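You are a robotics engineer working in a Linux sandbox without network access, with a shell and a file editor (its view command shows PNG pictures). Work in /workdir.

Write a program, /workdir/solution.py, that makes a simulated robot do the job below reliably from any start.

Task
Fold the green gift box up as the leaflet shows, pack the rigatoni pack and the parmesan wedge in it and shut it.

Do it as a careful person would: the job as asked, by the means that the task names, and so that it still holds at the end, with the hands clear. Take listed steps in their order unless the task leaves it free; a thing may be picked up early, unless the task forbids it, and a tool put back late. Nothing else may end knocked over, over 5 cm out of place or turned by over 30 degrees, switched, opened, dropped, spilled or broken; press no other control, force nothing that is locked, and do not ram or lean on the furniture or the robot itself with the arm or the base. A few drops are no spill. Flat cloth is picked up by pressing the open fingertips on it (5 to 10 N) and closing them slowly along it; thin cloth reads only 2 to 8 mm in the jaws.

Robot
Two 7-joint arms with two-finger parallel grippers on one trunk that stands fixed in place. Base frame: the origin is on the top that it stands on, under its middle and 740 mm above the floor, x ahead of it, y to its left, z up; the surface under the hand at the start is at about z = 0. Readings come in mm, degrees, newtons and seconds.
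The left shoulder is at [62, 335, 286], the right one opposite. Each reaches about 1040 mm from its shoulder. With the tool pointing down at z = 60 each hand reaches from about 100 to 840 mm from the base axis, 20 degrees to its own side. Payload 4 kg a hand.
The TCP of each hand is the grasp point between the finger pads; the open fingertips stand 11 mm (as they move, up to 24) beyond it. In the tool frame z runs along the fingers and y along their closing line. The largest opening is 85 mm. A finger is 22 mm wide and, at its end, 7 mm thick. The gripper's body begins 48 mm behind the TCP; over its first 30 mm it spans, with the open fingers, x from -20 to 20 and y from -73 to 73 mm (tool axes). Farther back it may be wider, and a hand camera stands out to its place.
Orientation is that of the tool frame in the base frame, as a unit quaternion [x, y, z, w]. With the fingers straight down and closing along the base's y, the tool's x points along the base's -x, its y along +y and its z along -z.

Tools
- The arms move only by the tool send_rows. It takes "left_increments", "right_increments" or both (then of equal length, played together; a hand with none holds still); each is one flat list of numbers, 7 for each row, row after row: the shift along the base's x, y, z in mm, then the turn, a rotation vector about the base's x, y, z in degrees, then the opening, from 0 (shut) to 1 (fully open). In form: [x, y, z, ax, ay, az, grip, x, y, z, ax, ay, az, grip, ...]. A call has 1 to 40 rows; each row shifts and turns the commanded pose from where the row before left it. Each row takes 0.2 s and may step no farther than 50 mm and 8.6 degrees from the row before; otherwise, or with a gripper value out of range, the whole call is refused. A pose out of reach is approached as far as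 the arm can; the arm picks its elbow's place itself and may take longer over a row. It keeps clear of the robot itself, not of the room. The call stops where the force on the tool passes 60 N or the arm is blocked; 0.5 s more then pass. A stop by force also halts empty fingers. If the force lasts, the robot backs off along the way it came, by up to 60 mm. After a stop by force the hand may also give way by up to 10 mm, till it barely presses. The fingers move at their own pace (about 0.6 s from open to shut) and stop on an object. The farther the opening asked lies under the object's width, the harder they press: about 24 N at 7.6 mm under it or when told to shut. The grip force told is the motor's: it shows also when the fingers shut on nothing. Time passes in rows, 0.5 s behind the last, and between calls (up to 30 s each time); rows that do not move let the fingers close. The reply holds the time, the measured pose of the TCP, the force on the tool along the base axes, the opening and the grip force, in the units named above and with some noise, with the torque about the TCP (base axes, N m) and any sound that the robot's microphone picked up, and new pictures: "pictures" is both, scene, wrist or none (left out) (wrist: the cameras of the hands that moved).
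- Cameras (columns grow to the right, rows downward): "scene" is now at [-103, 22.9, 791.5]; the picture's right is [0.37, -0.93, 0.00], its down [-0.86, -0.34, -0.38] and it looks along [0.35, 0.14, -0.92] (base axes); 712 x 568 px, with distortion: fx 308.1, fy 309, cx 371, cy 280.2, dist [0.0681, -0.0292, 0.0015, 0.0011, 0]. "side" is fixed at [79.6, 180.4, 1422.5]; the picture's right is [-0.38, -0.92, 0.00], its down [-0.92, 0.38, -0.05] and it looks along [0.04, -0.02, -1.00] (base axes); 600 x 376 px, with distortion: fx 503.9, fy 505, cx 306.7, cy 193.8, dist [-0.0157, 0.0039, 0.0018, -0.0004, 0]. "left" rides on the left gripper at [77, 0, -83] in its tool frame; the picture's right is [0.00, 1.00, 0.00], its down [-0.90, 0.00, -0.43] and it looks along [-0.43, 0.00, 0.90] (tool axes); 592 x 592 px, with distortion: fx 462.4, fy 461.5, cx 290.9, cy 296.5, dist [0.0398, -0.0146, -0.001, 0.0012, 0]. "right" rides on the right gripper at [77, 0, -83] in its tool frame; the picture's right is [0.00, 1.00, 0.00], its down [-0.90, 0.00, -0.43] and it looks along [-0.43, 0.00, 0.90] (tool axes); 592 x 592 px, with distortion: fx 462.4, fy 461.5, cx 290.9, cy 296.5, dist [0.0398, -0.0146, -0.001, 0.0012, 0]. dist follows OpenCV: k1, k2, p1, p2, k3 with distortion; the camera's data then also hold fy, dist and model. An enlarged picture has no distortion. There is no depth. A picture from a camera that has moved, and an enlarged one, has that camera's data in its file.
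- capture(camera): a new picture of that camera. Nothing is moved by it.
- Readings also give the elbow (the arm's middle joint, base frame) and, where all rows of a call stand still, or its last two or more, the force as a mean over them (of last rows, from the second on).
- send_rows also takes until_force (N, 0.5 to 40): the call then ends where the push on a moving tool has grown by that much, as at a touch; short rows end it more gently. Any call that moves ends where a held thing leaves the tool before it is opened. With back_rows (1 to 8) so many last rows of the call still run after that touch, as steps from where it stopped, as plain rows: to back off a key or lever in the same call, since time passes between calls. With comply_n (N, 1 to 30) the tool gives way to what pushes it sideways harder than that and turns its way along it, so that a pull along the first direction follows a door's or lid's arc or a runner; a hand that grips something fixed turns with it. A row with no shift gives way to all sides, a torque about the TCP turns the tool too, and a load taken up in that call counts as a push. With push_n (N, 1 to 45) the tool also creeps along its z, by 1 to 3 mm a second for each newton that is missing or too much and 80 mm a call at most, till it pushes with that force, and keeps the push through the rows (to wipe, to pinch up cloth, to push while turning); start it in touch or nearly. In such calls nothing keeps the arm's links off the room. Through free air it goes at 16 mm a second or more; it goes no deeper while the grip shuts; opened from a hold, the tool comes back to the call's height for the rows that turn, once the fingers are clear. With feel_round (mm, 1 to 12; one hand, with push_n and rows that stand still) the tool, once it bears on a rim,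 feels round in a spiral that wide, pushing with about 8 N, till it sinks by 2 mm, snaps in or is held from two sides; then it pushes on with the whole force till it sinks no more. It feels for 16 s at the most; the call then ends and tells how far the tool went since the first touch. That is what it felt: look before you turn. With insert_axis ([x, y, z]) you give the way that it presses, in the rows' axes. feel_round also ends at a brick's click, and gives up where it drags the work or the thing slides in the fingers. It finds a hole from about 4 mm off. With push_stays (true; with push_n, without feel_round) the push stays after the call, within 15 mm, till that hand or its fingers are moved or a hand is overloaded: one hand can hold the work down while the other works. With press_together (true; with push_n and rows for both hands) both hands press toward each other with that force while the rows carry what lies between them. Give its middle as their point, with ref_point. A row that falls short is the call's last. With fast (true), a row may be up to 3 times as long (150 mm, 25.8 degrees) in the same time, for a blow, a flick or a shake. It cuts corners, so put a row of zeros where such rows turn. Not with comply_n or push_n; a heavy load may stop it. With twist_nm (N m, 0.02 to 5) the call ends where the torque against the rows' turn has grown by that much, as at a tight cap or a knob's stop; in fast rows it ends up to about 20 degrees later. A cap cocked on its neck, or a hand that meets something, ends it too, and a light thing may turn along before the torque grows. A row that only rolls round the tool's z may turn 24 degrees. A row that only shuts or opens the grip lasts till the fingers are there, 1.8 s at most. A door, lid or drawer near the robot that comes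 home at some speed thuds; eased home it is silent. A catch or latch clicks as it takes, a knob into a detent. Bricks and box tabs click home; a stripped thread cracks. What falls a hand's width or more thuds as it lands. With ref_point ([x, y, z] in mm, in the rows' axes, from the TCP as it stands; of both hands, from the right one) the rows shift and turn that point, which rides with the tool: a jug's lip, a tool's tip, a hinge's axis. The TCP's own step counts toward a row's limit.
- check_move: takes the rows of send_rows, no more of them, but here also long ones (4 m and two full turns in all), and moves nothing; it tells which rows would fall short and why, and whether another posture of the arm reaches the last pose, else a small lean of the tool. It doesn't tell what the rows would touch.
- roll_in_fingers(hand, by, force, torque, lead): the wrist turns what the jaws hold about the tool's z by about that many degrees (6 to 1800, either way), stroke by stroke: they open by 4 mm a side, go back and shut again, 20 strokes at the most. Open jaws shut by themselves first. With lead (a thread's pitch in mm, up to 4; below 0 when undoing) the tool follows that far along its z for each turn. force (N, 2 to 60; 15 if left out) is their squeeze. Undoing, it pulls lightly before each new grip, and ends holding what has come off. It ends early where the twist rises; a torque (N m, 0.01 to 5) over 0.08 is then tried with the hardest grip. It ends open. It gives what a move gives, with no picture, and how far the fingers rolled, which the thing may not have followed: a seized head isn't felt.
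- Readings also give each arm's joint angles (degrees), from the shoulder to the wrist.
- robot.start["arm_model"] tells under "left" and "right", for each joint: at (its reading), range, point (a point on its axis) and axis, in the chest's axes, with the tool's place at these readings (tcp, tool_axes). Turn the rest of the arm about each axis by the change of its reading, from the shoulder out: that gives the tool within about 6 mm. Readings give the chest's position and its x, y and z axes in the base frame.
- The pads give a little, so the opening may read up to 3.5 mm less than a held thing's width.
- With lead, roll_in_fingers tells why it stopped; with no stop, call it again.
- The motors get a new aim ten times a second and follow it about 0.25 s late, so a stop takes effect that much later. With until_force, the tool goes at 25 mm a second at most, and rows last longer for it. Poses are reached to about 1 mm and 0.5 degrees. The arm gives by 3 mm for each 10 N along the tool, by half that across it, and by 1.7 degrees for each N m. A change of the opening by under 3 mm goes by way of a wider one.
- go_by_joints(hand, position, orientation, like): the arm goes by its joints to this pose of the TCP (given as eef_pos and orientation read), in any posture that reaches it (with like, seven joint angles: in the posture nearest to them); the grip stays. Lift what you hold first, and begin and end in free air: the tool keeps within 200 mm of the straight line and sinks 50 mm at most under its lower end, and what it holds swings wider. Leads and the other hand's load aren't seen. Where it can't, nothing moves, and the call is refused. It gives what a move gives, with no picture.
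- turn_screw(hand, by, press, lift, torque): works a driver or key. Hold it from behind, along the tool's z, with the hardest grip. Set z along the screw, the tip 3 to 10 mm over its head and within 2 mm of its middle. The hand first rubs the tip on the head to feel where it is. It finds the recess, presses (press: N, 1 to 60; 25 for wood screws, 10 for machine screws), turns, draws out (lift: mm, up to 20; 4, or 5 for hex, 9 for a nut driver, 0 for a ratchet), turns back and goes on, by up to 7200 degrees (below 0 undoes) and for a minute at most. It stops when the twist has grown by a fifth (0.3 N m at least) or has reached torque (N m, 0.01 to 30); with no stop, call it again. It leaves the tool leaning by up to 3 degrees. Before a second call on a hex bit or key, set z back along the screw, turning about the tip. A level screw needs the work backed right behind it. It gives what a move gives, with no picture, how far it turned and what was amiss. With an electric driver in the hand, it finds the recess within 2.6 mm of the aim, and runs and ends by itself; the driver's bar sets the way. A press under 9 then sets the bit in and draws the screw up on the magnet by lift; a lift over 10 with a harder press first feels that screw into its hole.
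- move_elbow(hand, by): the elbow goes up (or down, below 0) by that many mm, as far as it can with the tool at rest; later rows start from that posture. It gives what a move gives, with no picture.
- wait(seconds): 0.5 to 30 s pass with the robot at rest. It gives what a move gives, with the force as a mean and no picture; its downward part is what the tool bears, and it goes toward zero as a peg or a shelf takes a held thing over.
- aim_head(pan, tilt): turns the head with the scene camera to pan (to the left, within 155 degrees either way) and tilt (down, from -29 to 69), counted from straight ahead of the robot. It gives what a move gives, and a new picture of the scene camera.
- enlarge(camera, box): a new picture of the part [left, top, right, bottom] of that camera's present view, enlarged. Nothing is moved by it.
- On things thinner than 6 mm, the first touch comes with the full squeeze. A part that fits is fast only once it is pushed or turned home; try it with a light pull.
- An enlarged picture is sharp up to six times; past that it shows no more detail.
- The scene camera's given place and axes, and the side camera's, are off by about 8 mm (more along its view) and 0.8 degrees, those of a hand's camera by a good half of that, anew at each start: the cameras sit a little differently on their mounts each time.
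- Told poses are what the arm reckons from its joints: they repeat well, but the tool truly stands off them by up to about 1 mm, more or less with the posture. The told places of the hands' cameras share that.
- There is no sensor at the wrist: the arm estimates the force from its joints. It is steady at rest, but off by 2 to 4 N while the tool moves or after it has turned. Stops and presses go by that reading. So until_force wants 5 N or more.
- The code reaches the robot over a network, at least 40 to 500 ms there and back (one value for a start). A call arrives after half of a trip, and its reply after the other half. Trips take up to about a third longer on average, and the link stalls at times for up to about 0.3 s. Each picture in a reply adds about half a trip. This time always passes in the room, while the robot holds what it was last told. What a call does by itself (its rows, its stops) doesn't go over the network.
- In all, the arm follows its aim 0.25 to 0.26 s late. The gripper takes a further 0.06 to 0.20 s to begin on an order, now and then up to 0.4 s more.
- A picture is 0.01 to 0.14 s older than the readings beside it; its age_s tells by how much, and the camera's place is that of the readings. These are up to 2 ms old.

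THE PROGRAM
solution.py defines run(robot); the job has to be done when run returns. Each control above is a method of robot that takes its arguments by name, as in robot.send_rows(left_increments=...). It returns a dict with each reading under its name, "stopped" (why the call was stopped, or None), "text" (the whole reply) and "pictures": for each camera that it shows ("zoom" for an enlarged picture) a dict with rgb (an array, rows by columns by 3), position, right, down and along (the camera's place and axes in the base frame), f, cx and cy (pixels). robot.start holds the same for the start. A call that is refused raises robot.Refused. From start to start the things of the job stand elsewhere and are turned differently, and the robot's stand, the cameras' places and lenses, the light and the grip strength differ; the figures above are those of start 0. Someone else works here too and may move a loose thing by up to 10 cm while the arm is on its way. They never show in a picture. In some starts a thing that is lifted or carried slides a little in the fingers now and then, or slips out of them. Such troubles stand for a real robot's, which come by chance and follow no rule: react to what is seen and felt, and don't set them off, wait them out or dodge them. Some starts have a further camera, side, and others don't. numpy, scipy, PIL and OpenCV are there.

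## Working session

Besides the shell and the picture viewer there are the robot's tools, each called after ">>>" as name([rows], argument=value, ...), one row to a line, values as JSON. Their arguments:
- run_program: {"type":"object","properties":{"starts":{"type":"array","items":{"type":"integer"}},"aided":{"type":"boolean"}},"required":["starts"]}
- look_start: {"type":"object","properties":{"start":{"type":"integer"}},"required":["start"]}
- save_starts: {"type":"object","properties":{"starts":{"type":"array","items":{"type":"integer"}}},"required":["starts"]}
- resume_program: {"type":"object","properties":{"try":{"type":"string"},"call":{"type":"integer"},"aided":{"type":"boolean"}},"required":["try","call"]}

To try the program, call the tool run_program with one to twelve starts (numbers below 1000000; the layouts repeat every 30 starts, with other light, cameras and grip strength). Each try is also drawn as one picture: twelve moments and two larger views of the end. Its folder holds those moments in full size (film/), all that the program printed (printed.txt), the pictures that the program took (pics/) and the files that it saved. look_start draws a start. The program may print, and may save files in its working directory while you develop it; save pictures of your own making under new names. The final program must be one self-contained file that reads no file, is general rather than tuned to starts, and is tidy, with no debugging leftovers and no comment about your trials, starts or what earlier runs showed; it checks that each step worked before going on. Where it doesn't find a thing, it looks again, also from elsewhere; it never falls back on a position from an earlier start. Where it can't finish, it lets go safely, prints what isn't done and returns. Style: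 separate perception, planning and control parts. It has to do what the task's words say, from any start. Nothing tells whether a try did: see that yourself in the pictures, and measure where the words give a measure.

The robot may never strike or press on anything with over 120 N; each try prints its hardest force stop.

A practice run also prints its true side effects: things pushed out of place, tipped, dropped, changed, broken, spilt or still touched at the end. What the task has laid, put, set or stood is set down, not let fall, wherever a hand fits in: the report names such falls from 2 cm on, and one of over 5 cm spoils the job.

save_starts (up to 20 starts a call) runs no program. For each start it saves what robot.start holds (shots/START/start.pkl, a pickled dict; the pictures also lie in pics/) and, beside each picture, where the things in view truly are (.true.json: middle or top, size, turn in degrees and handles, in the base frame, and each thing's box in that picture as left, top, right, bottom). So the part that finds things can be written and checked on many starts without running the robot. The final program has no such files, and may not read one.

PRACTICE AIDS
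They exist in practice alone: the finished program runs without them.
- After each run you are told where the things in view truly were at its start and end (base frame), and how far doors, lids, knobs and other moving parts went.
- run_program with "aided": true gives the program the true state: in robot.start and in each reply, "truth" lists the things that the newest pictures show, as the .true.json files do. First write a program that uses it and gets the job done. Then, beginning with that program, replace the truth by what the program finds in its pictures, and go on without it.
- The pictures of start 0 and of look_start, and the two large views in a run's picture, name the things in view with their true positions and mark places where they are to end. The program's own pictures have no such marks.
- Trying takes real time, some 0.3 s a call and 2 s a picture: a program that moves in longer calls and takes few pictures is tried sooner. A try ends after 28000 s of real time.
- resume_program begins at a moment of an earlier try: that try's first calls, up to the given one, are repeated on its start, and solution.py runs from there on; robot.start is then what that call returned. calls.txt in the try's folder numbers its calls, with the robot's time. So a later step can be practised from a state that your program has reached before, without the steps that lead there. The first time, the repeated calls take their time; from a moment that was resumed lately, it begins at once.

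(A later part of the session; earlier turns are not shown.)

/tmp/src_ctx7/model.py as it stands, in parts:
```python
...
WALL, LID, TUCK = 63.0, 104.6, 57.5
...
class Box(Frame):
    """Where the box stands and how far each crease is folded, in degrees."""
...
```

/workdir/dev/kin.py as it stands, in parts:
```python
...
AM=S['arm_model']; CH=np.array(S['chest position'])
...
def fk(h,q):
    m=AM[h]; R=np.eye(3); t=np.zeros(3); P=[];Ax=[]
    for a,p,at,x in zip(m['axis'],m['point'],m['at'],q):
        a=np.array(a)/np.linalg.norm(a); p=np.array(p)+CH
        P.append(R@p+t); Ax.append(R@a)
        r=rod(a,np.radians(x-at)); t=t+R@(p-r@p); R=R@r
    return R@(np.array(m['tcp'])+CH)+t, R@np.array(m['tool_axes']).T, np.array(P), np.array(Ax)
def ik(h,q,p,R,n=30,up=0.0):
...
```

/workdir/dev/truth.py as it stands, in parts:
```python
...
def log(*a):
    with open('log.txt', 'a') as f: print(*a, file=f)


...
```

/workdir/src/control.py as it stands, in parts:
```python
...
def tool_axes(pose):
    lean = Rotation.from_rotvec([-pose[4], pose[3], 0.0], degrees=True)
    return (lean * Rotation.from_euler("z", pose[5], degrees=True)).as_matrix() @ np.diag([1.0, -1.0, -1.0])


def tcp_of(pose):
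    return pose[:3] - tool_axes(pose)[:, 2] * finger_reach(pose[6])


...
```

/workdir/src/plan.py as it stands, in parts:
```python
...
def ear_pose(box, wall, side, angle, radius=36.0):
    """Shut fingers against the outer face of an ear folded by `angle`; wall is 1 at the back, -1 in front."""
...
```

>>> run_program(starts=[8,21,14,27,9,20], aided=true)

```text
start 8: the program ran to its end; ended at 459 s after 207 calls; force stops 0; side effects: none; picture: runs/055_start8/film.png
truly, at the start (base frame, mm): green gift box middle [38.0, 162.0, 2.0], turned -101.0 degrees; rigatoni pack middle [193.0, 416.0, 10.0], turned 119.0 degrees; green gift box inside top [41.0, 162.0, 3.0], turned -101.0 degrees; parmesan wedge middle [143.0, -113.0, 9.0], turned -157.0 degrees; leaflet middle [466.0, 205.0, 133.0], turned -88.0 degrees; green gift box tuck flap middle [282.0, 113.0, 2.0], turned to -0.0 degrees (shut 90.0, open 0.0); green gift box lid middle [204.0, 129.0, 2.0], turned to -0.0 degrees (shut 90.0, open 0.0); green gift box right lid wing middle [184.0, 31.0, 2.0], turned to 0.0 degrees (shut 90.0, open 0.0); green gift box left lid wing middle [224.0, 227.0, 2.0], turned to 0.0 degrees (shut 90.0, open 0.0); green gift box back wall middle [122.0, 145.0, 2.0], turned to -0.0 degrees (shut 90.0, open 0.0); green gift box right back ear middle [98.0, 39.0, 2.0], turned to 0.0 degrees (shut 90.0, open 0.0); green gift box left back ear middle [142.0, 252.0, 2.0], turned to 0.0 degrees (shut 90.0, open 0.0)
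truly, at the end (base frame, mm): green gift box middle [249.0, -54.0, 2.0], turned -90.0 degrees; rigatoni pack middle [227.0, 364.0, 10.0], turned 144.0 degrees; green gift box inside top [253.0, -54.0, 3.0], turned -90.0 degrees; parmesan wedge middle [237.0, -348.0, 9.0], turned -179.0 degrees; green gift box right lid wing middle [353.0, -154.0, 101.0], turned to 0.1 degrees (shut 90.0, open 0.0); green gift box tuck flap middle [371.0, -54.0, 179.0], turned to -3.1 degrees (shut 90.0, open 0.0); green gift box lid middle [354.0, -54.0, 101.0], turned to 28.8 degrees (shut 90.0, open 0.0); green gift box right back ear middle [322.0, -163.0, 25.0], turned to 0.1 degrees (shut 90.0, open 0.0); green gift box left lid wing middle [354.0, 46.0, 101.0], turned to -0.4 degrees (shut 90.0, open 0.0); green gift box right wall top middle [248.0, -209.0, 2.0], turned to -0.0 degrees (shut 90.0, open 0.0); green gift box right inner wall middle [248.0, -243.0, 2.0], turned to -0.0 degrees (shut 90.0, open 0.0); green gift box right outer wall middle [248.0, -174.0, 2.0], turned to 0.1 degrees (shut 90.0, open 0.0); leaflet middle [466.0, 205.0, 133.0], turned -88.0 degrees; green gift box left inner wall middle [250.0, 135.0, 2.0], turned to 0.6 degrees (shut 90.0, open 0.0); green gift box left wall top middle [250.0, 101.0, 2.0], turned to -0.6 degrees (shut 90.0, open 0.0); green gift box right front ear middle [164.0, -162.0, 2.0], turned to 0.3 degrees (shut 90.0, open 0.0)
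truly, parts that move: green gift box tuck flap turns from 90 (shut) to 0 (open) degrees: -0 at the start, -43.5 to 110.7 on the way, -3.1 at the end; green gift box lid turns from 90 (shut) to 0 (open) degrees: -0 at the start, -0 to 57.2 on the way, 28.8 at the end; green gift box right lid wing turns from 90 (shut) to 0 (open) degrees: 0 at the start, 0 to 0.1 on the way, 0.1 at the end; green gift box left lid wing turns from 90 (shut) to 0 (open) degrees: 0 at the start, -8.6 to 7.1 on the way, -0.4 at the end; green gift box back wall turns from 90 (shut) to 0 (open) degrees: -0 at the start, -0.1 to 95.4 on the way, 49.9 at the end; green gift box right back ear turns from 90 (shut) to 0 (open) degrees: 0 at the start, 0 to 0.1 on the way, 0.1 at the end; green gift box left back ear turns from 90 (shut) to 0 (open) degrees: 0 at the start, 0 to 0.3 on the way, 0.3 at the end; green gift box left outer wall turns from 90 (shut) to 0 (open) degrees: -0 at the start, -1.7 to 0.2 on the way, 0 at the end
fold the back wall: the back wall does not stand
fold the back wall: the back wall does not stand
fold the back wall: the back wall does not stand
FAILED 6 fold the back wall call 206

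start 21: the program ran to its end; ended at 1128 s after 482 calls; force stops 0; side effects: none; picture: runs/055_start21/film.png
truly, at the start (base frame, mm): green gift box middle [152.0, 156.0, 2.0], turned -59.0 degrees; rigatoni pack middle [409.0, 495.0, 10.0], turned 40.0 degrees; green gift box inside top [155.0, 158.0, 3.0], turned -59.0 degrees; parmesan wedge middle [381.0, -88.0, 9.0], turned 97.0 degrees; leaflet middle [527.0, 166.0, 133.0], turned -91.0 degrees; green gift box right inner wall middle [248.0, -7.0, 2.0], turned to 0.0 degrees (shut 90.0, open 0.0); green gift box right back ear middle [279.0, 105.0, 2.0], turned to 0.0 degrees (shut 90.0, open 0.0); green gift box right wall top middle [231.0, 23.0, 2.0], turned to 0.0 degrees (shut 90.0, open 0.0); green gift box right lid wing middle [349.0, 156.0, 2.0], turned to 0.0 degrees (shut 90.0, open 0.0); green gift box right outer wall middle [213.0, 52.0, 2.0], turned to -0.0 degrees (shut 90.0, open 0.0); green gift box back wall middle [225.0, 199.0, 2.0], turned to -0.0 degrees (shut 90.0, open 0.0); green gift box right front ear middle [135.0, 19.0, 2.0], turned to -0.0 degrees (shut 90.0, open 0.0); green gift box lid middle [297.0, 242.0, 2.0], turned to -0.0 degrees (shut 90.0, open 0.0); green gift box tuck flap middle [366.0, 283.0, 2.0], turned to -0.0 degrees (shut 90.0, open 0.0); green gift box front wall middle [78.0, 112.0, 2.0], turned to 0.0 degrees (shut 90.0, open 0.0); green gift box left lid wing middle [246.0, 328.0, 2.0], turned to 0.0 degrees (shut 90.0, open 0.0)
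truly, at the end (base frame, mm): green gift box middle [302.0, -3.0, 2.0], turned -90.0 degrees; rigatoni pack middle [301.0, -6.0, 13.0], turned 90.0 degrees; green gift box inside top [306.0, -3.0, 3.0], turned -90.0 degrees; parmesan wedge middle [306.0, 5.0, 31.0], turned 92.0 degrees; green gift box left wall top middle [301.0, 82.0, 64.0], turned to 91.7 degrees (shut 90.0, open 0.0); green gift box right wall top middle [302.0, -89.0, 65.0], turned to 83.7 degrees (shut 90.0, open 0.0); green gift box left outer wall middle [301.0, 85.0, 33.0], turned to 89.5 degrees (shut 90.0, open 0.0); green gift box left front ear middle [271.0, 82.0, 32.0], turned to 89.5 degrees (shut 90.0, open 0.0); green gift box left inner wall middle [301.0, 78.0, 33.0], turned to 87.7 degrees (shut 90.0, open 0.0); green gift box left lid wing middle [310.0, 71.0, 39.0], turned to 97.1 degrees (shut 90.0, open 0.0); green gift box left back ear middle [334.0, 82.0, 34.0], turned to 89.4 degrees (shut 90.0, open 0.0); green gift box right outer wall middle [302.0, -92.0, 33.0], turned to 89.6 degrees (shut 90.0, open 0.0); green gift box right front ear middle [272.0, -89.0, 32.0], turned to 89.5 degrees (shut 90.0, open 0.0); green gift box right inner wall middle [302.0, -85.0, 34.0], turned to 95.7 degrees (shut 90.0, open 0.0); green gift box right lid wing middle [311.0, -79.0, 39.0], turned to 94.3 degrees (shut 90.0, open 0.0); green gift box right back ear middle [336.0, -88.0, 34.0], turned to 89.4 degrees (shut 90.0, open 0.0)
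truly, parts that move: green gift box right inner wall turns from 90 (shut) to 0 (open) degrees: 0 at the start, 0 to 136.3 on the way, 95.7 at the end; green gift box right back ear turns from 90 (shut) to 0 (open) degrees: 0 at the start, -27.8 to 147.9 on the way, 89.4 at the end; green gift box right wall top turns from 90 (shut) to 0 (open) degrees: 0 at the start, -0.7 to 86.2 on the way, 83.7 at the end; green gift box right lid wing turns from 90 (shut) to 0 (open) degrees: 0 at the start, -0.5 to 158.4 on the way, 94.3 at the end; green gift box right outer wall turns from 90 (shut) to 0 (open) degrees: -0 at the start, -4.2 to 90.5 on the way, 89.6 at the end; green gift box back wall turns from 90 (shut) to 0 (open) degrees: -0 at the start, -0.1 to 148 on the way, 84.7 at the end; green gift box right front ear turns from 90 (shut) to 0 (open) degrees: -0 at the start, -43.5 to 148.3 on the way, 89.5 at the end; green gift box lid turns from 90 (shut) to 0 (open) degrees: -0 at the start, -41.4 to 98.1 on the way, 97.8 at the end
fold the left ears: stopped in row 3 (left hand): the force on the tool changed by as much as was asked; the commanded pose now lies on the row's line, as far along as the tool got
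done 481

start 14: the program ran to its end; ended at 1030 s after 428 calls; force stops 0; side effects: none; picture: runs/055_start14/film.png
truly, at the start (base frame, mm): green gift box middle [102.0, 167.0, 2.0], turned -126.0 degrees; rigatoni pack middle [324.0, 333.0, 10.0], turned -68.0 degrees; green gift box inside top [105.0, 164.0, 3.0], turned -126.0 degrees; parmesan wedge middle [221.0, -122.0, 9.0], turned 177.0 degrees; leaflet middle [506.0, 81.0, 133.0], turned -83.0 degrees; green gift box tuck flap middle [304.0, 21.0, 2.0], turned to -0.0 degrees (shut 90.0, open 0.0); green gift box lid middle [239.0, 68.0, 2.0], turned to -0.0 degrees (shut 90.0, open 0.0); green gift box left lid wing middle [298.0, 149.0, 2.0], turned to 0.0 degrees (shut 90.0, open 0.0); green gift box right lid wing middle [181.0, -14.0, 2.0], turned to 0.0 degrees (shut 90.0, open 0.0); green gift box back wall middle [171.0, 117.0, 2.0], turned to -0.0 degrees (shut 90.0, open 0.0); green gift box left back ear middle [234.0, 206.0, 2.0], turned to 0.0 degrees (shut 90.0, open 0.0); green gift box right back ear middle [107.0, 29.0, 2.0], turned to 0.0 degrees (shut 90.0, open 0.0)
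truly, at the end (base frame, mm): green gift box middle [301.0, -2.0, 2.0], turned -91.0 degrees; rigatoni pack middle [306.0, 0.0, 13.0], turned 91.0 degrees; green gift box inside top [305.0, -2.0, 3.0], turned -91.0 degrees; parmesan wedge middle [306.0, 8.0, 31.0], turned 91.0 degrees; green gift box left wall top middle [302.0, 83.0, 65.0], turned to 82.6 degrees (shut 90.0, open 0.0); green gift box right wall top middle [300.0, -87.0, 65.0], turned to 79.4 degrees (shut 90.0, open 0.0); green gift box left outer wall middle [302.0, 86.0, 33.0], turned to 89.6 degrees (shut 90.0, open 0.0); green gift box left front ear middle [271.0, 83.0, 32.0], turned to 89.5 degrees (shut 90.0, open 0.0); green gift box left inner wall middle [302.0, 79.0, 34.0], turned to 96.7 degrees (shut 90.0, open 0.0); green gift box left lid wing middle [304.0, 73.0, 39.0], turned to 95.7 degrees (shut 90.0, open 0.0); green gift box left back ear middle [332.0, 83.0, 32.0], turned to 89.5 degrees (shut 90.0, open 0.0); green gift box right outer wall middle [300.0, -91.0, 33.0], turned to 89.6 degrees (shut 90.0, open 0.0); green gift box right lid wing middle [302.0, -78.0, 39.0], turned to 93.2 degrees (shut 90.0, open 0.0); green gift box right inner wall middle [300.0, -84.0, 35.0], turned to 99.8 degrees (shut 90.0, open 0.0); green gift box right front ear middle [269.0, -87.0, 32.0], turned to 89.5 degrees (shut 90.0, open 0.0); green gift box right back ear middle [330.0, -88.0, 32.0], turned to 89.5 degrees (shut 90.0, open 0.0)
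truly, parts that move: green gift box tuck flap turns from 90 (shut) to 0 (open) degrees: -0 at the start, -6.5 to 112.7 on the way, 86.6 at the end; green gift box lid turns from 90 (shut) to 0 (open) degrees: -0 at the start, -45.2 to 92.8 on the way, 92.8 at the end; green gift box left lid wing turns from 90 (shut) to 0 (open) degrees: 0 at the start, 0 to 160.4 on the way, 95.7 at the end; green gift box right lid wing turns from 90 (shut) to 0 (open) degrees: 0 at the start, 0 to 156.5 on the way, 93.2 at the end; green gift box back wall turns from 90 (shut) to 0 (open) degrees: -0 at the start, -0.1 to 148.6 on the way, 89.7 at the end; green gift box left back ear turns from 90 (shut) to 0 (open) degrees: 0 at the start, -29.4 to 146.7 on the way, 89.5 at the end; green gift box right back ear turns from 90 (shut) to 0 (open) degrees: 0 at the start, -29.4 to 148.2 on the way, 89.5 at the end; green gift box left wall top turns from 90 (shut) to 0 (open) degrees: 0 at the start, -0.8 to 82.6 on the way, 82.6 at the end
done 427

start 27: the program ran to its end; ended at 414 s after 179 calls; force stops 0; side effects: gift box right side is still touched; pressed on wallx- with the arm or base; picture: runs/055_start27/film.png
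truly, at the start (base frame, mm): green gift box middle [152.0, -148.0, 2.0], turned -56.0 degrees; rigatoni pack middle [256.0, 202.0, 10.0], turned 121.0 degrees; green gift box inside top [155.0, -146.0, 3.0], turned -56.0 degrees; parmesan wedge middle [401.0, -357.0, 9.0], turned -98.0 degrees; leaflet middle [516.0, 34.0, 133.0], turned -87.0 degrees; green gift box tuck flap middle [359.0, -8.0, 2.0], turned to -0.0 degrees (shut 90.0, open 0.0); green gift box lid middle [292.0, -53.0, 2.0], turned to -0.0 degrees (shut 90.0, open 0.0); green gift box right lid wing middle [348.0, -136.0, 2.0], turned to 0.0 degrees (shut 90.0, open 0.0); green gift box left lid wing middle [236.0, 30.0, 2.0], turned to 0.0 degrees (shut 90.0, open 0.0); green gift box back wall middle [223.0, -100.0, 2.0], turned to -0.0 degrees (shut 90.0, open 0.0); green gift box right back ear middle [282.0, -191.0, 2.0], turned to 0.0 degrees (shut 90.0, open 0.0); green gift box left back ear middle [161.0, -11.0, 2.0], turned to 0.0 degrees (shut 90.0, open 0.0); green gift box right outer wall middle [219.0, -247.0, 2.0], turned to -0.0 degrees (shut 90.0, open 0.0); green gift box left outer wall middle [85.0, -48.0, 2.0], turned to -0.0 degrees (shut 90.0, open 0.0); green gift box right wall top middle [238.0, -276.0, 2.0], turned to 0.0 degrees (shut 90.0, open 0.0); green gift box left wall top middle [65.0, -19.0, 2.0], turned to 0.0 degrees (shut 90.0, open 0.0)
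truly, at the end (base frame, mm): green gift box middle [293.0, -55.0, 2.0], turned -90.0 degrees; rigatoni pack middle [328.0, 348.0, 10.0], turned 180.0 degrees; green gift box inside top [297.0, -55.0, 3.0], turned -90.0 degrees; parmesan wedge middle [401.0, -357.0, 9.0], turned -98.0 degrees; green gift box right outer wall middle [292.0, -175.0, 2.0], turned to -0.0 degrees (shut 90.0, open 0.0); green gift box right front ear middle [258.0, -141.0, 34.0], turned to 86.0 degrees (shut 90.0, open 0.0); green gift box right back ear middle [330.0, -141.0, 36.0], turned to 87.4 degrees (shut 90.0, open 0.0); green gift box left lid wing middle [388.0, 45.0, 108.0], turned to 0.1 degrees (shut 90.0, open 0.0); green gift box right wall top middle [292.0, -210.0, 2.0], turned to 0.8 degrees (shut 90.0, open 0.0); green gift box right inner wall middle [292.0, -244.0, 2.0], turned to 0.6 degrees (shut 90.0, open 0.0); green gift box front wall middle [235.0, -55.0, 32.0], turned to 82.6 degrees (shut 90.0, open 0.0); green gift box back wall middle [354.0, -55.0, 32.0], turned to 77.3 degrees (shut 90.0, open 0.0); green gift box left back ear middle [359.0, 53.0, 30.0], turned to -13.0 degrees (shut 90.0, open 0.0); green gift box right lid wing middle [387.0, -155.0, 108.0], turned to 0.1 degrees (shut 90.0, open 0.0); green gift box lid middle [387.0, -55.0, 108.0], turned to -18.2 degrees (shut 90.0, open 0.0); green gift box left front ear middle [258.0, 31.0, 34.0], turned to 87.0 degrees (shut 90.0, open 0.0)
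truly, parts that move: green gift box tuck flap turns from 90 (shut) to 0 (open) degrees: -0 at the start, -8.9 to 110.6 on the way, 5.7 at the end; green gift box lid turns from 90 (shut) to 0 (open) degrees: -0 at the start, -40.8 to 11.8 on the way, -18.2 at the end; green gift box right lid wing turns from 90 (shut) to 0 (open) degrees: 0 at the start, -0.7 to 0.4 on the way, 0.1 at the end; green gift box left lid wing turns from 90 (shut) to 0 (open) degrees: 0 at the start, 0 to 0.1 on the way, 0.1 at the end; green gift box back wall turns from 90 (shut) to 0 (open) degrees: -0 at the start, -0.1 to 148 on the way, 77.3 at the end; green gift box right back ear turns from 90 (shut) to 0 (open) degrees: 0 at the start, -27.8 to 148 on the way, 87.4 at the end; green gift box left back ear turns from 90 (shut) to 0 (open) degrees: 0 at the start, -27.8 to 0.2 on the way, -13 at the end; green gift box right outer wall turns from 90 (shut) to 0 (open) degrees: -0 at the start, -3.8 to 0.1 on the way, -0 at the end
fold the left ears: stopped in row 9 (left hand): the arm was blocked (upper arm on something outside); the commanded pose is now the measured one
fold the left ears: stopped in row 5 (left hand): the arm was blocked (upper arm on something outside); the commanded pose is now the measured one
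fold the left ears: stopped in row 5 (left hand): the arm was blocked (upper arm on something outside); the commanded pose is now the measured one
FAILED 9 fold the left ears call 178

start 9: the program ran to its end; ended at 504 s after 201 calls; force stops 0; side effects: gift box is still touched; gift box right side is still touched; picture: runs/055_start9/film.png
truly, at the start (base frame, mm): green gift box middle [107.0, -149.0, 2.0], turned -86.0 degrees; rigatoni pack middle [154.0, 175.0, 10.0], turned -40.0 degrees; green gift box inside top [111.0, -149.0, 3.0], turned -86.0 degrees; parmesan wedge middle [382.0, -307.0, 9.0], turned 172.0 degrees; leaflet middle [508.0, 30.0, 133.0], turned -93.0 degrees; green gift box tuck flap middle [356.0, -133.0, 2.0], turned to -0.0 degrees (shut 90.0, open 0.0); green gift box left lid wing middle [270.0, -38.0, 2.0], turned to 0.0 degrees (shut 90.0, open 0.0); green gift box lid middle [276.0, -138.0, 2.0], turned to -0.0 degrees (shut 90.0, open 0.0); green gift box right lid wing middle [283.0, -238.0, 2.0], turned to 0.0 degrees (shut 90.0, open 0.0)
truly, at the end (base frame, mm): green gift box middle [293.0, -55.0, 2.0], turned -90.0 degrees; rigatoni pack middle [298.0, 348.0, 10.0], turned 0.0 degrees; green gift box inside top [297.0, -55.0, 3.0], turned -90.0 degrees; parmesan wedge middle [300.0, -353.0, 9.0], turned 20.0 degrees; green gift box right outer wall middle [293.0, -175.0, 2.0], turned to -0.0 degrees (shut 90.0, open 0.0); green gift box right front ear middle [259.0, -141.0, 34.0], turned to 87.6 degrees (shut 90.0, open 0.0); green gift box right back ear middle [330.0, -142.0, 36.0], turned to 86.7 degrees (shut 90.0, open 0.0); green gift box left lid wing middle [389.0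, 45.0, 107.0], turned to 0.1 degrees (shut 90.0, open 0.0); green gift box right wall top middle [293.0, -210.0, 2.0], turned to 0.7 degrees (shut 90.0, open 0.0); green gift box left back ear middle [359.0, 53.0, 30.0], turned to -15.8 degrees (shut 90.0, open 0.0); green gift box right inner wall middle [293.0, -245.0, 2.0], turned to 0.7 degrees (shut 90.0, open 0.0); green gift box front wall middle [235.0, -56.0, 32.0], turned to 82.6 degrees (shut 90.0, open 0.0); green gift box back wall middle [354.0, -55.0, 32.0], turned to 77.7 degrees (shut 90.0, open 0.0); green gift box left front ear middle [258.0, 31.0, 34.0], turned to 85.8 degrees (shut 90.0, open 0.0); green gift box left outer wall middle [292.0, 65.0, 2.0], turned to 0.0 degrees (shut 90.0, open 0.0); green gift box left wall top middle [292.0, 99.0, 2.0], turned to 0.6 degrees (shut 90.0, open 0.0)
truly, parts that move: green gift box tuck flap turns from 90 (shut) to 0 (open) degrees: -0 at the start, -5.4 to 110.1 on the way, 7.1 at the end; green gift box left lid wing turns from 90 (shut) to 0 (open) degrees: 0 at the start, 0 to 0.2 on the way, 0.1 at the end; green gift box lid turns from 90 (shut) to 0 (open) degrees: -0 at the start, -45 to 14.2 on the way, -20.7 at the end; green gift box right lid wing turns from 90 (shut) to 0 (open) degrees: 0 at the start, -0.8 to 0.6 on the way, -0.3 at the end; green gift box left inner wall turns from 90 (shut) to 0 (open) degrees: 0 at the start, 0 to 0 on the way, -0 at the end; green gift box left back ear turns from 90 (shut) to 0 (open) degrees: 0 at the start, -32.6 to 0.2 on the way, -15.8 at the end; green gift box left wall top turns from 90 (shut) to 0 (open) degrees: 0 at the start, 0 to 0.6 on the way, 0.6 at the end; green gift box left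 outer wall turns from 90 (shut) to 0 (open) degrees: -0 at the start, -0.1 to 0.2 on the way, 0 at the end
fold the left ears: stopped in row 9 (left hand): the arm was blocked (upper arm on something outside); the commanded pose is now the measured one
fold the left ears: stopped in row 4 (left hand): the arm was blocked (upper arm on something outside); the commanded pose is now the measured one
fold the left ears: stopped in row 4 (left hand): the arm was blocked (upper arm on something outside); the commanded pose is now the measured one
FAILED 9 fold the left ears call 200

start 20: the program ran to its end; ended at 1305 s after 575 calls; force stops 0; side effects: none; picture: runs/055_start20/film.png
truly, at the start (base frame, mm): green gift box middle [35.0, 166.0, 2.0], turned -63.0 degrees; rigatoni pack middle [206.0, 456.0, 10.0], turned 115.0 degrees; green gift box inside top [39.0, 168.0, 3.0], turned -63.0 degrees; parmesan wedge middle [304.0, -52.0, 9.0], turned -62.0 degrees; leaflet middle [472.0, 250.0, 133.0], turned -89.0 degrees; green gift box right lid wing middle [232.0, 154.0, 2.0], turned to 0.0 degrees (shut 90.0, open 0.0); green gift box tuck flap middle [257.0, 279.0, 2.0], turned to -0.0 degrees (shut 90.0, open 0.0); green gift box right back ear middle [159.0, 107.0, 2.0], turned to 0.0 degrees (shut 90.0, open 0.0); green gift box lid middle [186.0, 243.0, 2.0], turned to -0.0 degrees (shut 90.0, open 0.0)
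truly, at the end (base frame, mm): green gift box middle [327.0, -23.0, 2.0], turned -59.0 degrees; rigatoni pack middle [350.0, -13.0, 13.0], turned -59.0 degrees; green gift box inside top [330.0, -21.0, 3.0], turned -59.0 degrees; parmesan wedge middle [371.0, -20.0, 31.0], turned -47.0 degrees; green gift box left lid wing middle [318.0, 60.0, 119.0], turned to 94.9 degrees (shut 90.0, open 0.0); green gift box right lid wing middle [397.0, -68.0, 119.0], turned to 93.6 degrees (shut 90.0, open 0.0); green gift box right wall top middle [371.0, -95.0, 65.0], turned to 78.7 degrees (shut 90.0, open 0.0); green gift box right front ear middle [342.0, -113.0, 34.0], turned to 89.4 degrees (shut 90.0, open 0.0); green gift box tuck flap middle [384.0, 12.0, 196.0], turned to 1.8 degrees (shut 90.0, open 0.0); green gift box left wall top middle [282.0, 50.0, 65.0], turned to 79.9 degrees (shut 90.0, open 0.0); leaflet middle [474.0, 249.0, 133.0], turned -88.0 degrees; green gift box right outer wall middle [373.0, -98.0, 33.0], turned to 89.7 degrees (shut 90.0, open 0.0); green gift box right inner wall middle [369.0, -92.0, 35.0], turned to 100.5 degrees (shut 90.0, open 0.0); green gift box left back ear middle [308.0, 66.0, 31.0], turned to 89.5 degrees (shut 90.0, open 0.0); green gift box left outer wall middle [280.0, 53.0, 33.0], turned to 89.6 degrees (shut 90.0, open 0.0); green gift box front wall middle [277.0, -53.0, 32.0], turned to 83.1 degrees (shut 90.0, open 0.0)
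truly, parts that move: green gift box right lid wing turns from 90 (shut) to 0 (open) degrees: 0 at the start, -0.8 to 157.5 on the way, 93.6 at the end; green gift box tuck flap turns from 90 (shut) to 0 (open) degrees: -0 at the start, -22.1 to 110.9 on the way, 1.8 at the end; green gift box right back ear turns from 90 (shut) to 0 (open) degrees: 0 at the start, -27.8 to 147.1 on the way, 89.5 at the end; green gift box lid turns from 90 (shut) to 0 (open) degrees: -0 at the start, -48.6 to 90 on the way, -7.2 at the end; green gift box back wall turns from 90 (shut) to 0 (open) degrees: -0 at the start, -0.1 to 148.2 on the way, 90.7 at the end; green gift box left lid wing turns from 90 (shut) to 0 (open) degrees: 0 at the start, 0 to 159.8 on the way, 94.9 at the end; green gift box left back ear turns from 90 (shut) to 0 (open) degrees: 0 at the start, -27.8 to 148 on the way, 89.5 at the end; green gift box right outer wall turns from 90 (shut) to 0 (open) degrees: -0 at the start, -3.2 to 90.5 on the way, 89.7 at the end
take the parmesan wedge out of the blank's way: stopped in row 12 (right hand): the held thing left the tool; the commanded pose is now the measured one
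take the parmesan wedge out of the blank's way: stopped in row 3 (right hand): the held thing left the tool; the commanded pose is now the measured one
pack the parmesan wedge: stopped in row 3 (right hand): the held thing left the tool; the commanded pose is now the measured one
pack the parmesan wedge: stopped in row 1 (right hand): the held thing left the tool; the commanded pose is now the measured one
shut the lid: the lid is not shut
shut the lid: the lid is not to be seen
shut the lid: left hand out of reach, approached as far as the arm can: row 9 (row 9: joint 4 at its end (1 is at the shoulder); short by 8.0 mm and 5.0 degrees)
FAILED 17 shut the lid call 574
```

```bash
cd /workdir; cat > dev/sum.sh <<'E'
#!/bin/bash
# usage: dev/sum.sh 055  -> troubles, lid looks and ends of each start
for d in /workdir/runs/$1*; do echo "# $(basename $d)"; awk '/^== /{st=$2} /TROUBLE|FAILED|Error|ASTRAY|LID|DONE/{print st": "$0}' $d/log.txt | sed -E 's/ \(the readings.*measured one//; s/; the commanded pose is now the measured one//; s/ \|l e=.*//; s/ +/ /g' | cut -c1-170; done
E
chmod +x dev/sum.sh; dev/sum.sh 055
```

```text
# 055_start14
17: LID 29 call 362 B 88/91 L -8/-13 T 1/7
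17: LID 33 call 391 B 85/87 L -16/-18 T 50/52
17: LID 36 call 423 B 88/90 L 125/93 T 75/87
17: DONE
# 055_start20
2: TROUBLE stopped in row 12 (right hand): the held thing left the tool t=58
2: TROUBLE stopped in row 3 (right hand): the held thing left the tool t=85
14: TROUBLE stopped in row 3 (right hand): the held thing left the tool t=863
14: TROUBLE stopped in row 1 (right hand): the held thing left the tool t=888
17: LID 39 call 474 B 88/91 L -10/-13 T 7/7
17: LID 42 call 496 B 82/84 L -13/-15 T 50/51
17: LID 45 call 531 B 90/91 L 57/56 T -2/-4
17: TROUBLE the lid is not shut t=1181
17: LID 48 call 544 B 90/91 L 57/56 T -3/-4
17: LID 51 call 562
17: TROUBLE the lid is not to be seen t=1267
17: TROUBLE left hand out of reach, approached as far as the arm can: row 9 (row 9: joint 4 at its end (1 is at the shoulder); short by 8.0 mm and 5.0 degrees) t=1303
17: FAILED
# 055_start21
9: TROUBLE stopped in row 3 (left hand): the force on the tool changed by as much as was asked; the commanded pose now lies on the row's line, as far along as the tool go
17: LID 32 call 423 B 89/91 L -10/-13 T 7/7
17: LID 35 call 443 B 83/85 L -15/-16 T 50/50
17: LID 38 call 477 B 83/85 L 126/98 T 75/81
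17: DONE
# 055_start27
9: TROUBLE stopped in row 9 (left hand): the arm was blocked (upper arm on something outside) t=408
9: TROUBLE stopped in row 5 (left hand): the arm was blocked (upper arm on something outside) t=410
9: TROUBLE stopped in row 5 (left hand): the arm was blocked (upper arm on something outside) t=412
9: FAILED
# 055_start8
6: TROUBLE the back wall does not stand t=286
6: TROUBLE the back wall does not stand t=371
6: TROUBLE the back wall does not stand t=457
6: FAILED
# 055_start9
9: TROUBLE stopped in row 9 (left hand): the arm was blocked (upper arm on something outside) t=498
9: TROUBLE stopped in row 4 (left hand): the arm was blocked (upper arm on something outside) t=500
9: TROUBLE stopped in row 4 (left hand): the arm was blocked (upper arm on something outside) t=502
9: FAILED
```

```bash
cd /workdir && cat > dev/st.sh <<'E'
#!/bin/bash
# usage: dev/st.sh 055_start8 6 [first last]  -> log of one stage, compact
awk -v s=$2 '/^== /{on=($2==s)} on' /workdir/runs/$1/log.txt | sed -E "s/ t=[0-9]+//; s/ \(the readings.*measured one//; s/; the commanded pose is now the measured one//; s/ +/ /g; s/\[ /[/g; s/ \]/]/g; s/,t0//" | sed -n "${3:-1},${4:-200}p" | cut -c1-${W:-190}
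E
chmod +x dev/st.sh; dev/st.sh 055_start8 6 1 30; echo; dev/st.sh 055_start14 6 6 22
```

```text
== 6 fold the back wall call 96
hold |l e=[0.1 0.5 14.3] F=[-1 5 38] w=0.0 q=[24 41 -33 137 -40 -3 -75] | 42.2,43.0,-23.2 
 LOOK 5 call 102 true 42.2 43.0 -23.2 err -0.8 -0.4 -0.1 share 0.83
tuck table 0.7 felt 57.2 held True |r e=[4.9 -1.7 1.1] F=[13 -7 1] w=85.2 | 42.2,43.0,-23.2 T32
let go |r e=[-0.6 -0.3 -0.5] F=[2 -1 -1] w=85.2 | 42.2,43.0,-23.2 T14
again |r e=[1.7 2. 0.4] F=[7 -1 0] w=14.8 | 42.2,43.0,-23.2 T92
tuck up |r e=[-0. 0.6 0.5] F=[1 -2 -2] w=15.1 | 42.2,43.0,-23.2 T55
pinched |l e=[0.1 0.4 14.3] F=[0 6 37] w=0.0 |r e=[0.3 -0.4 0.1] F=[1 -2 -2] w=2.9 | 42.2,43.0,-23.2 T90
 LOOK 6 call 117 true 113.7 -82.6 -0.5 err -0.8 -1.3 -0.1 share 0.82
up |r e=[-1. -0.7 0.9] F=[2 -3 3] w=3.1 | 108.9,-82.4,-1.5 B66 L22 T3
open |r e=[-0.7 -0.4 -0.5] F=[2 0 0] w=56.4 | 109.0,-82.5,-1.4 B69 L16 T7
down |r e=[-0.3 -0.3 0.1] F=[1 0 3] w=56.4 | 109.0,-82.5,-1.4 B66 L20 T14
deep |r e=[-1.3 -0. -1.1] F=[0 0 0] w=4.0 | 109.0,-82.5,-1.4 T6
(105, -20, 10) |r e=[1.1 0.6 -0.3] F=[4 -1 -1] w=5.5 | 107.7,-82.3,-1.6 B86 L6 T-13
(136, -40, -5) |r e=[-0.1 1.3 5.7] F=[0 0 16] w=7.6 | 107.9,-82.3,-1.6 B95 L22 T-21
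(150, -48, -10) |r e=[-0.3 1.7 4.5] F=[-1 1 12] w=10.3 | 107.8,-82.3,-1.6 B93 L40 T-33
(158, -52, -13) |r e=[-0.4 1.8 3.6] F=[-1 2 11] w=11.2 | 107.8,-82.3,-1.6 L49 T-38
held |r e=[-0.6 1.7 3.2] F=[0 2 9] w=11.5 | 107.8,-82.3,-1.6 
carried |r e=[1. 0.2 -0.6] F=[0 0 0] w=2.9 | 248.6,-53.6,-0.1,t4 B52 L23 T-1
 LOOK 7 call 136 true 244.8 -54.8 -0.3 err 0.3 -1.0 -0.2 share 0.86 B 56/50 L 16/24 T -0/-1
TROUBLE the back wall does not stand |l e=[-0. -0.8 -0.] F=[0 0 -2] w=0.0 q=[51 -4 21 124 1 60 -120] |r e=[0.1 0.1 -1.1] F=[1 0 0] w=60.4 q=[18 -2 -10 124 0 58 63] | 244.8,-54.8,-0.3 B50
 LOOK 8 call 143 true 244.9 -54.9 -0.4 err 0.3 -0.9 -0.1 share 0.86 B 54/50 L 18/24 T -1/-1
pinched |l e=[0.3 -0. -0.2] F=[1 0 -1] w=85.2 |r e=[0.3 -0.4 0.4] F=[0 0 0] w=2.9 | 251.8,-54.4,-0.6 L27 T13
 LOOK 9 call 153 true 221.8 -83.2 0.0 err -0.1 -1.7 -0.2 share 0.48
up |r e=[0.7 -0.1 -0.7] F=[2 0 -1] w=3.1 | 221.0,-83.1,0.0 B61 L31 T-1
open |r e=[0.9 0.1 -0.5] F=[1 0 0] w=56.4 | 221.1,-83.1,-0.1 
down |r e=[1.1 0.2 1.7] F=[2 -1 4] w=56.9 | 221.1,-83.1,-0.1 B51 L44 T0
deep |r e=[0.7 0.1 -0.1] F=[0 0 -1] w=3.1 | 221.1,-83.1,-0.1 B60 L32 T-2
(105, -20, 10) |r e=[1.8 0. 0.9] F=[4 -1 2] w=5.5 | 220.6,-83.1,-0.2 B76 L26 T-22
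(136, -40, -5) |r e=[1.6 -0.4 1.5] F=[2 1 5] w=6.8 | 220.9,-83.2,-0.1 B82 L46 T-32 lW-8

again |r e=[1.7 1. 0.7] F=[7 -1 -1] w=15.1 | 107.0,82.8,-40.4 T94
tuck up |r e=[0.6 0.3 -0.4] F=[2 1 -2] w=15.6 | 107.0,83.0,-40.4 T56
pinched |l e=[0.4 0.2 14.9] F=[-4 3 38] w=0.0 |r e=[1.8 -1.2 0.4] F=[2 -1 1] w=2.7 | 107.0,83.0,-40.4 T90
 LOOK 5 call 108 true 149.9 -84.1 -0.0 err -0.8 0.5 -0.2 share 0.83
up |r e=[1.6 -0.9 2.9] F=[4 -3 5] w=3.2 | 147.1,-84.4,-0.6 B71 L13 T6
open |r e=[0.8 0.7 0.5] F=[3 1 -1] w=56.4 | 147.4,-84.5,-0.5 B74 L8 T10
down |r e=[2.1 0.7 1.7] F=[1 1 5] w=56.8 | 147.2,-84.5,-0.5 T18
deep |r e=[0.6 0.7 0.] F=[-1 1 -2] w=3.6 | 147.8,-84.5,-0.4 B71 L14 T7
(105, -20, 10) |r e=[4.2 1.5 1.1] F=[7 1 -3] w=4.1 | 142.7,-83.7,-1.6 B92 L-5 T-6
(136, -40, -5) |r e=[1.9 1.6 5.8] F=[1 1 11] w=3.6 | 142.1,-83.4,-1.8 B123 L-25 T-2
(150, -48, -10) |r e=[0.8 2.2 7.2] F=[-2 0 15] w=3.2 | 142.2,-83.5,-1.8 B138 L-36 lEb-3 rEb-3
(158, -52, -13) |r e=[0.1 2.5 11.1] F=[-5 -1 26] w=3.6 | 142.7,-83.5,-1.6 B142 T-4 lEb-9 rEb-9
held |r e=[0.5 2.3 6.7] F=[-4 2 15] w=3.2 | 143.0,-83.9,-1.6 B149 L-44 T-2 lEb-29 rEb-29
carried |r e=[1.7 0.3 0.5] F=[0 2 0] w=2.7 | 305.5,-56.6,0.2,t1 B92 L-16 T1 lEb-14 rEb-14
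 LOOK 6 call 125 true 304.9 -56.9 0.0 err -0.0 0.3 -0.4 share 0.96 B 86/86 L -19/-19 T 4/7
```

```bash
cd /workdir && W=230 dev/st.sh 055_start9 9 5 22; for s in 14 21 20 9 27; do echo $s; grep -E "^ear .*q=" runs/055_start$s/log.txt | sed -E 's/ t=[0-9]+//; s/e=\[[^]]*\]//; s/w=0.0//; s/ +/ /g' | cut -c1-110; done
```

```text
 RIM front 90.0 0.79
hold |r e=[-0.2 0.3 11.8] F=[-4 -2 35] w=85.7 q=[36 35 -3 135 9 11 132] | 292.7,-55.6,0.3 F90
 LOOK 13 call 190 true 292.7 -55.6 0.3 err 0.1 0.1 -0.0 share 0.79
ear 48 |l e=[-0.2 -0.1 0.] F=[-3 0 -2] w=0.0 | 292.7,-55.4,0.3 lEf42
ear 96 |l e=[-0.3 0. 0.4] F=[0 1 0] w=0.0 | 292.7,-55.4,0.3 F92 lEf95
ear 152 |l e=[0.4 -0.5 0.5] F=[2 1 2] w=0.0 | 292.7,-55.4,0.3 F88 lEf146
ear free |l e=[0.7 -0.5 0.6] F=[2 1 1] w=0.0 | 292.7,-55.4,0.3 F83 lEf86
 ! 198 send_rows the left upper arm leant on something, up to 146 N hardest press of base, trunk or arm so far: 138 N stopped in row 9 (left hand): the arm was blocked (upper arm on something outside)
TROUBLE stopped in row 9 (left hand): the arm was blocked (upper arm on something outside) |l e=[0. 0. 0.] F=[1 0 0] w=0.0 q=[-31 44 -60 136 30 4 120] |r e=[0. 0. 0.] F=[-2 2 4] w=85.2 q=[36 35 -3 134 10 11 132] | 292.9,-55.4,0.2 
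 ! 199 send_rows the left upper arm leant on something, up to 45 N hardest press of base, trunk or arm so far: 138 N stopped in row 4 (left hand): the arm was blocked (upper arm on something outside)
TROUBLE stopped in row 4 (left hand): the arm was blocked (upper arm on something outside) |l e=[0. 0. 0.] F=[2 1 1] w=13.9 q=[-31 44 -61 135 30 5 120] |r e=[0. 0. 0.] F=[-2 2 1] w=85.2 q=[36 35 -3 134 10 11 132] | 292.9,-55.4,0.2
 ! 200 send_rows the left upper arm leant on something, up to 43 N hardest press of base, trunk or arm so far: 138 N stopped in row 4 (left hand): the arm was blocked (upper arm on something outside)
TROUBLE stopped in row 4 (left hand): the arm was blocked (upper arm on something outside) |l e=[0. 0. 0.] F=[1 1 0] w=28.1 q=[-31 44 -62 135 31 6 120] |r e=[0. 0. 0.] F=[-2 2 1] w=85.2 q=[36 35 -3 134 10 11 132] | 292.9,-55.4,0.2
FAILED
 ! 201 send_rows the left upper arm leant on something, up to 48 N hardest press of base, trunk or arm so far: 138 N stopped in row 4 (left hand): the arm was blocked (upper arm on something outside)
14
ear 48 |l F=[ 2 1 -1] q=[-16 50 -43 134 21 -4 127] | 307.2,-55.4,0.6,t0 lEb42
ear 96 |l F=[-1 1 1] q=[ 32 32 -14 129 16 7 117] | 307.1,-55.4,0.6,t0 B87 lEb93
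ear 152 |l F=[-1 1 -2] q=[ 66 35 12 126 17 6 107] | 307.1,-55.4,0.6,t0 B82 lEb147
ear 48 |r F=[ 3 0 -1] q=[-14 49 -42 136 25 -6 123] | 293.1,54.6,0.4,t0 B88 rEb39
ear 96 |r F=[-1 -2 0] q=[ 33 32 -15 131 18 6 114] | 293.1,54.6,0.4,t0 B90 rEb96
ear 152 |r F=[0 0 0] q=[ 68 35 13 127 18 6 104] | 293.1,54.6,0.4,t0 B84 rEb148
21
ear 48 |r F=[ 2 -2 2] q=[-15 50 -42 135 25 -6 122] | 305.0,55.6,-0.5,t0 rEb39
ear 96 |r F=[-1 -1 -2] q=[ 33 32 -13 130 11 7 121] | 304.8,55.6,-0.6,t0 B88 rEb94
ear 152 |r F=[0 1 1] q=[ 68 36 14 127 12 6 111] | 305.0,55.6,-0.5,t0 B82 rEb148
ear 48 |l F=[ 1 9 -1] q=[-16 50 -42 136 28 -7 121] | 295.6,-54.0,0.2,t1 B88 lEb32 lW2
ear 48 |l F=[1 0 1] q=[-14 51 -44 138 -1 -10 145] | 291.8,-64.4,2.3,t0 lEb38
ear 96 |l F=[ 1 2 -1] q=[ 40 31 -7 130 -10 6 137] | 291.8,-64.4,2.3,t0 B89 lEb94
ear 152 |l F=[-2 1 0] q=[ 74 36 19 126 -8 7 126] | 291.9,-64.4,2.3,t0 B83 lEb151
20
ear 48 |r F=[ 0 -2 1] q=[-13 49 -41 140 18 -12 129] | 274.6,54.0,-0.2,t0 B87 rEb42
ear 96 |r F=[ 0 -2 -1] q=[ 38 30 -11 134 7 3 122] | 274.6,54.0,-0.2,t0 B89 rEb94
ear 152 |r F=[ 2 -2 1] q=[ 74 35 16 130 5 4 114] | 274.7,54.0,-0.2,t0 B86 rEb147
ear 48 |l F=[ 1 2 -1] q=[-12 48 -39 140 25 -12 121] | 274.6,-54.0,0.2,t0 B86 lEb40
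ear 96 |l F=[0 0 4] q=[ 37 30 -12 133 14 4 115] | 274.6,-54.0,0.2,t0 B87 lEb94
ear 152 |l F=[-1 3 -1] q=[ 73 35 15 129 13 5 106] | 274.7,-54.0,0.2,t0 B83 lEb148
9
ear 48 |r F=[ 3 1 -2] q=[-15 50 -42 135 26 -6 122] | 301.0,54.0,-0.0,t0 B86 rEb41
ear 96 |r F=[-3 -2 1] q=[ 31 32 -16 130 19 6 114] | 301.0,54.0,-0.0,t0 B89 rEb96
ear 152 |r F=[-2 2 1] q=[ 66 35 12 127 20 6 103] | 301.0,53.9,0.0,t0 B86 rEb148
27
ear 48 |r F=[ 1 -4 3] q=[-15 50 -42 136 19 -7 128] | 303.5,55.0,-1.2,t0 B86 rEb40
ear 96 |r F=[-4 0 0] q=[ 33 32 -13 130 12 6 119] | 303.5,55.0,-1.2,t0 B88 rEb93
ear 152 |r F=[2 0 0] q=[ 67 35 13 126 13 6 109] | 303.7,55.0,-1.2,t0 B84 rEb148
```

```bash
cd /workdir && cat > /tmp/k2.py <<'E'
import sys; sys.path.insert(0,'/workdir/dev')
from lib import *
from kin import ik,fk,AM
print(AM['left']['range'])
for q in ([-31,44,-60,136,30,4,120],[-16,50,-43,134,21,-4,127],[32,32,-14,129,16,7,117],[66,35,12,126,17,6,107],[24,41,-33,137,-40,-3,-75]):
    p,R,P,A=fk('left',q); f=(P[3]-P[5])/np.linalg.norm(P[3]-P[5]); print(q,'tcp',p.round(),'back',(-R[:,2]).round(2),'elbow',P[3].round(),'wrist',P[5].round(),'fore',f.round(2))
b=Box(293,-55,0,{'back':82})
for a in (-40,0,30,60):
    pose=ear_pose(b,1,1,a)
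    for j5 in (70,-70):
        q=ik('left',[0,20,0,135,j5,50,146-j5],tcp_of(pose),tool_axes(pose),80,up=.5); print(a,pose.round(),q[0].round(),round(q[1],1),q[3][3].round())
E
python3 /tmp/k2.py; python3 - <<'E'
import cv2,numpy as np,glob
ims=[cv2.imread(glob.glob(f'/workdir/shots/{n}/pics/*scene.png')[0]) for n in (9,27,5,17,18,25,26,28)]
ims=[cv2.resize(i,(400,320),interpolation=cv2.INTER_AREA) for i in ims]
cv2.imwrite('/tmp/m.png',np.vstack([np.hstack(ims[:4]),np.hstack(ims[4:])]))
E
```

```text
[[-175.0, 175.0], [-126.0, 126.0], [-175.0, 175.0], [2.0, 145.0], [-175.0, 175.0], [-117.0, 117.0], [-175.0, 175.0]]
[-31, 44, -60, 136, 30, 4, 120] tcp [346.  90. 112.] back [-0.05  0.61  0.79] elbow [303. 486. 592.] wrist [331. 278. 358.] fore [-0.09  0.66  0.75]
[-16, 50, -43, 134, 21, -4, 127] tcp [350.  82.  39.] back [-0.01  0.56  0.83] elbow [365. 425. 560.] wrist [348. 254. 296.] fore [0.06 0.54 0.84]
[32, 32, -14, 129, 16, 7, 117] tcp [327.  43.  51.] back [-0.1   0.22  0.97] elbow [251. 217. 644.] wrist [297. 111. 351.] fore [-0.15  0.34  0.93]
[66, 35, 12, 126, 17, 6, 107] tcp [325.   3.  38.] back [-0.25  0.12  0.96] elbow [164. 111. 630.] wrist [246.  39. 335.] fore [-0.26  0.23  0.94]
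[24, 41, -33, 137, -40, -3, -75] tcp [202.  18.  28.] back [0.14 0.33 0.93] elbow [313. 225. 606.] wrist [247. 120. 317.] fore [0.21 0.33 0.92]
-40 [ 385.   47.   17.    0.   50. -155.    0.] [-32.  71. -54. 128.   8.  -1. 152.] 0.0 [391. 547. 428.]
-40 [ 385.   47.   17.    0.   50. -155.    0.] [-32.  71. -54. 128.   3.  -1. 157.] 0.0 [391. 547. 428.]
0 [ 362.   66.   17.    0.   47. -155.    0.] [-30.  64. -48. 132.  55.  -6. 103.] 0.0 [383. 521. 476.]
0 [ 362.   66.   17.    0.   47. -155.    0.] [-31.  65. -49. 132.  40.  -5. 118.] 0.0 [383. 529. 468.]
30 [ 345.   69.   17.    0.   44. -155.    0.] [  6.  47.  -0. 137.  80. -45.  71.] 0.0 [369. 305. 570.]
30 [ 345.   69.   17.    0.   44. -155.    0.] [  5.  47.  -0. 137.  80. -44.  71.] 0.0 [369. 306. 570.]
60 [ 327.   62.   22.    0.   28. -165.    0.] [ 20.  36.  -3. 136.  82. -24.  58.] 0.0 [293. 250. 627.]
60 [ 327.   62.   22.    0.   28. -165.    0.] [ -5.  43. -38. 135.  21.  -3. 122.] 0.0 [343. 360. 596.]
```

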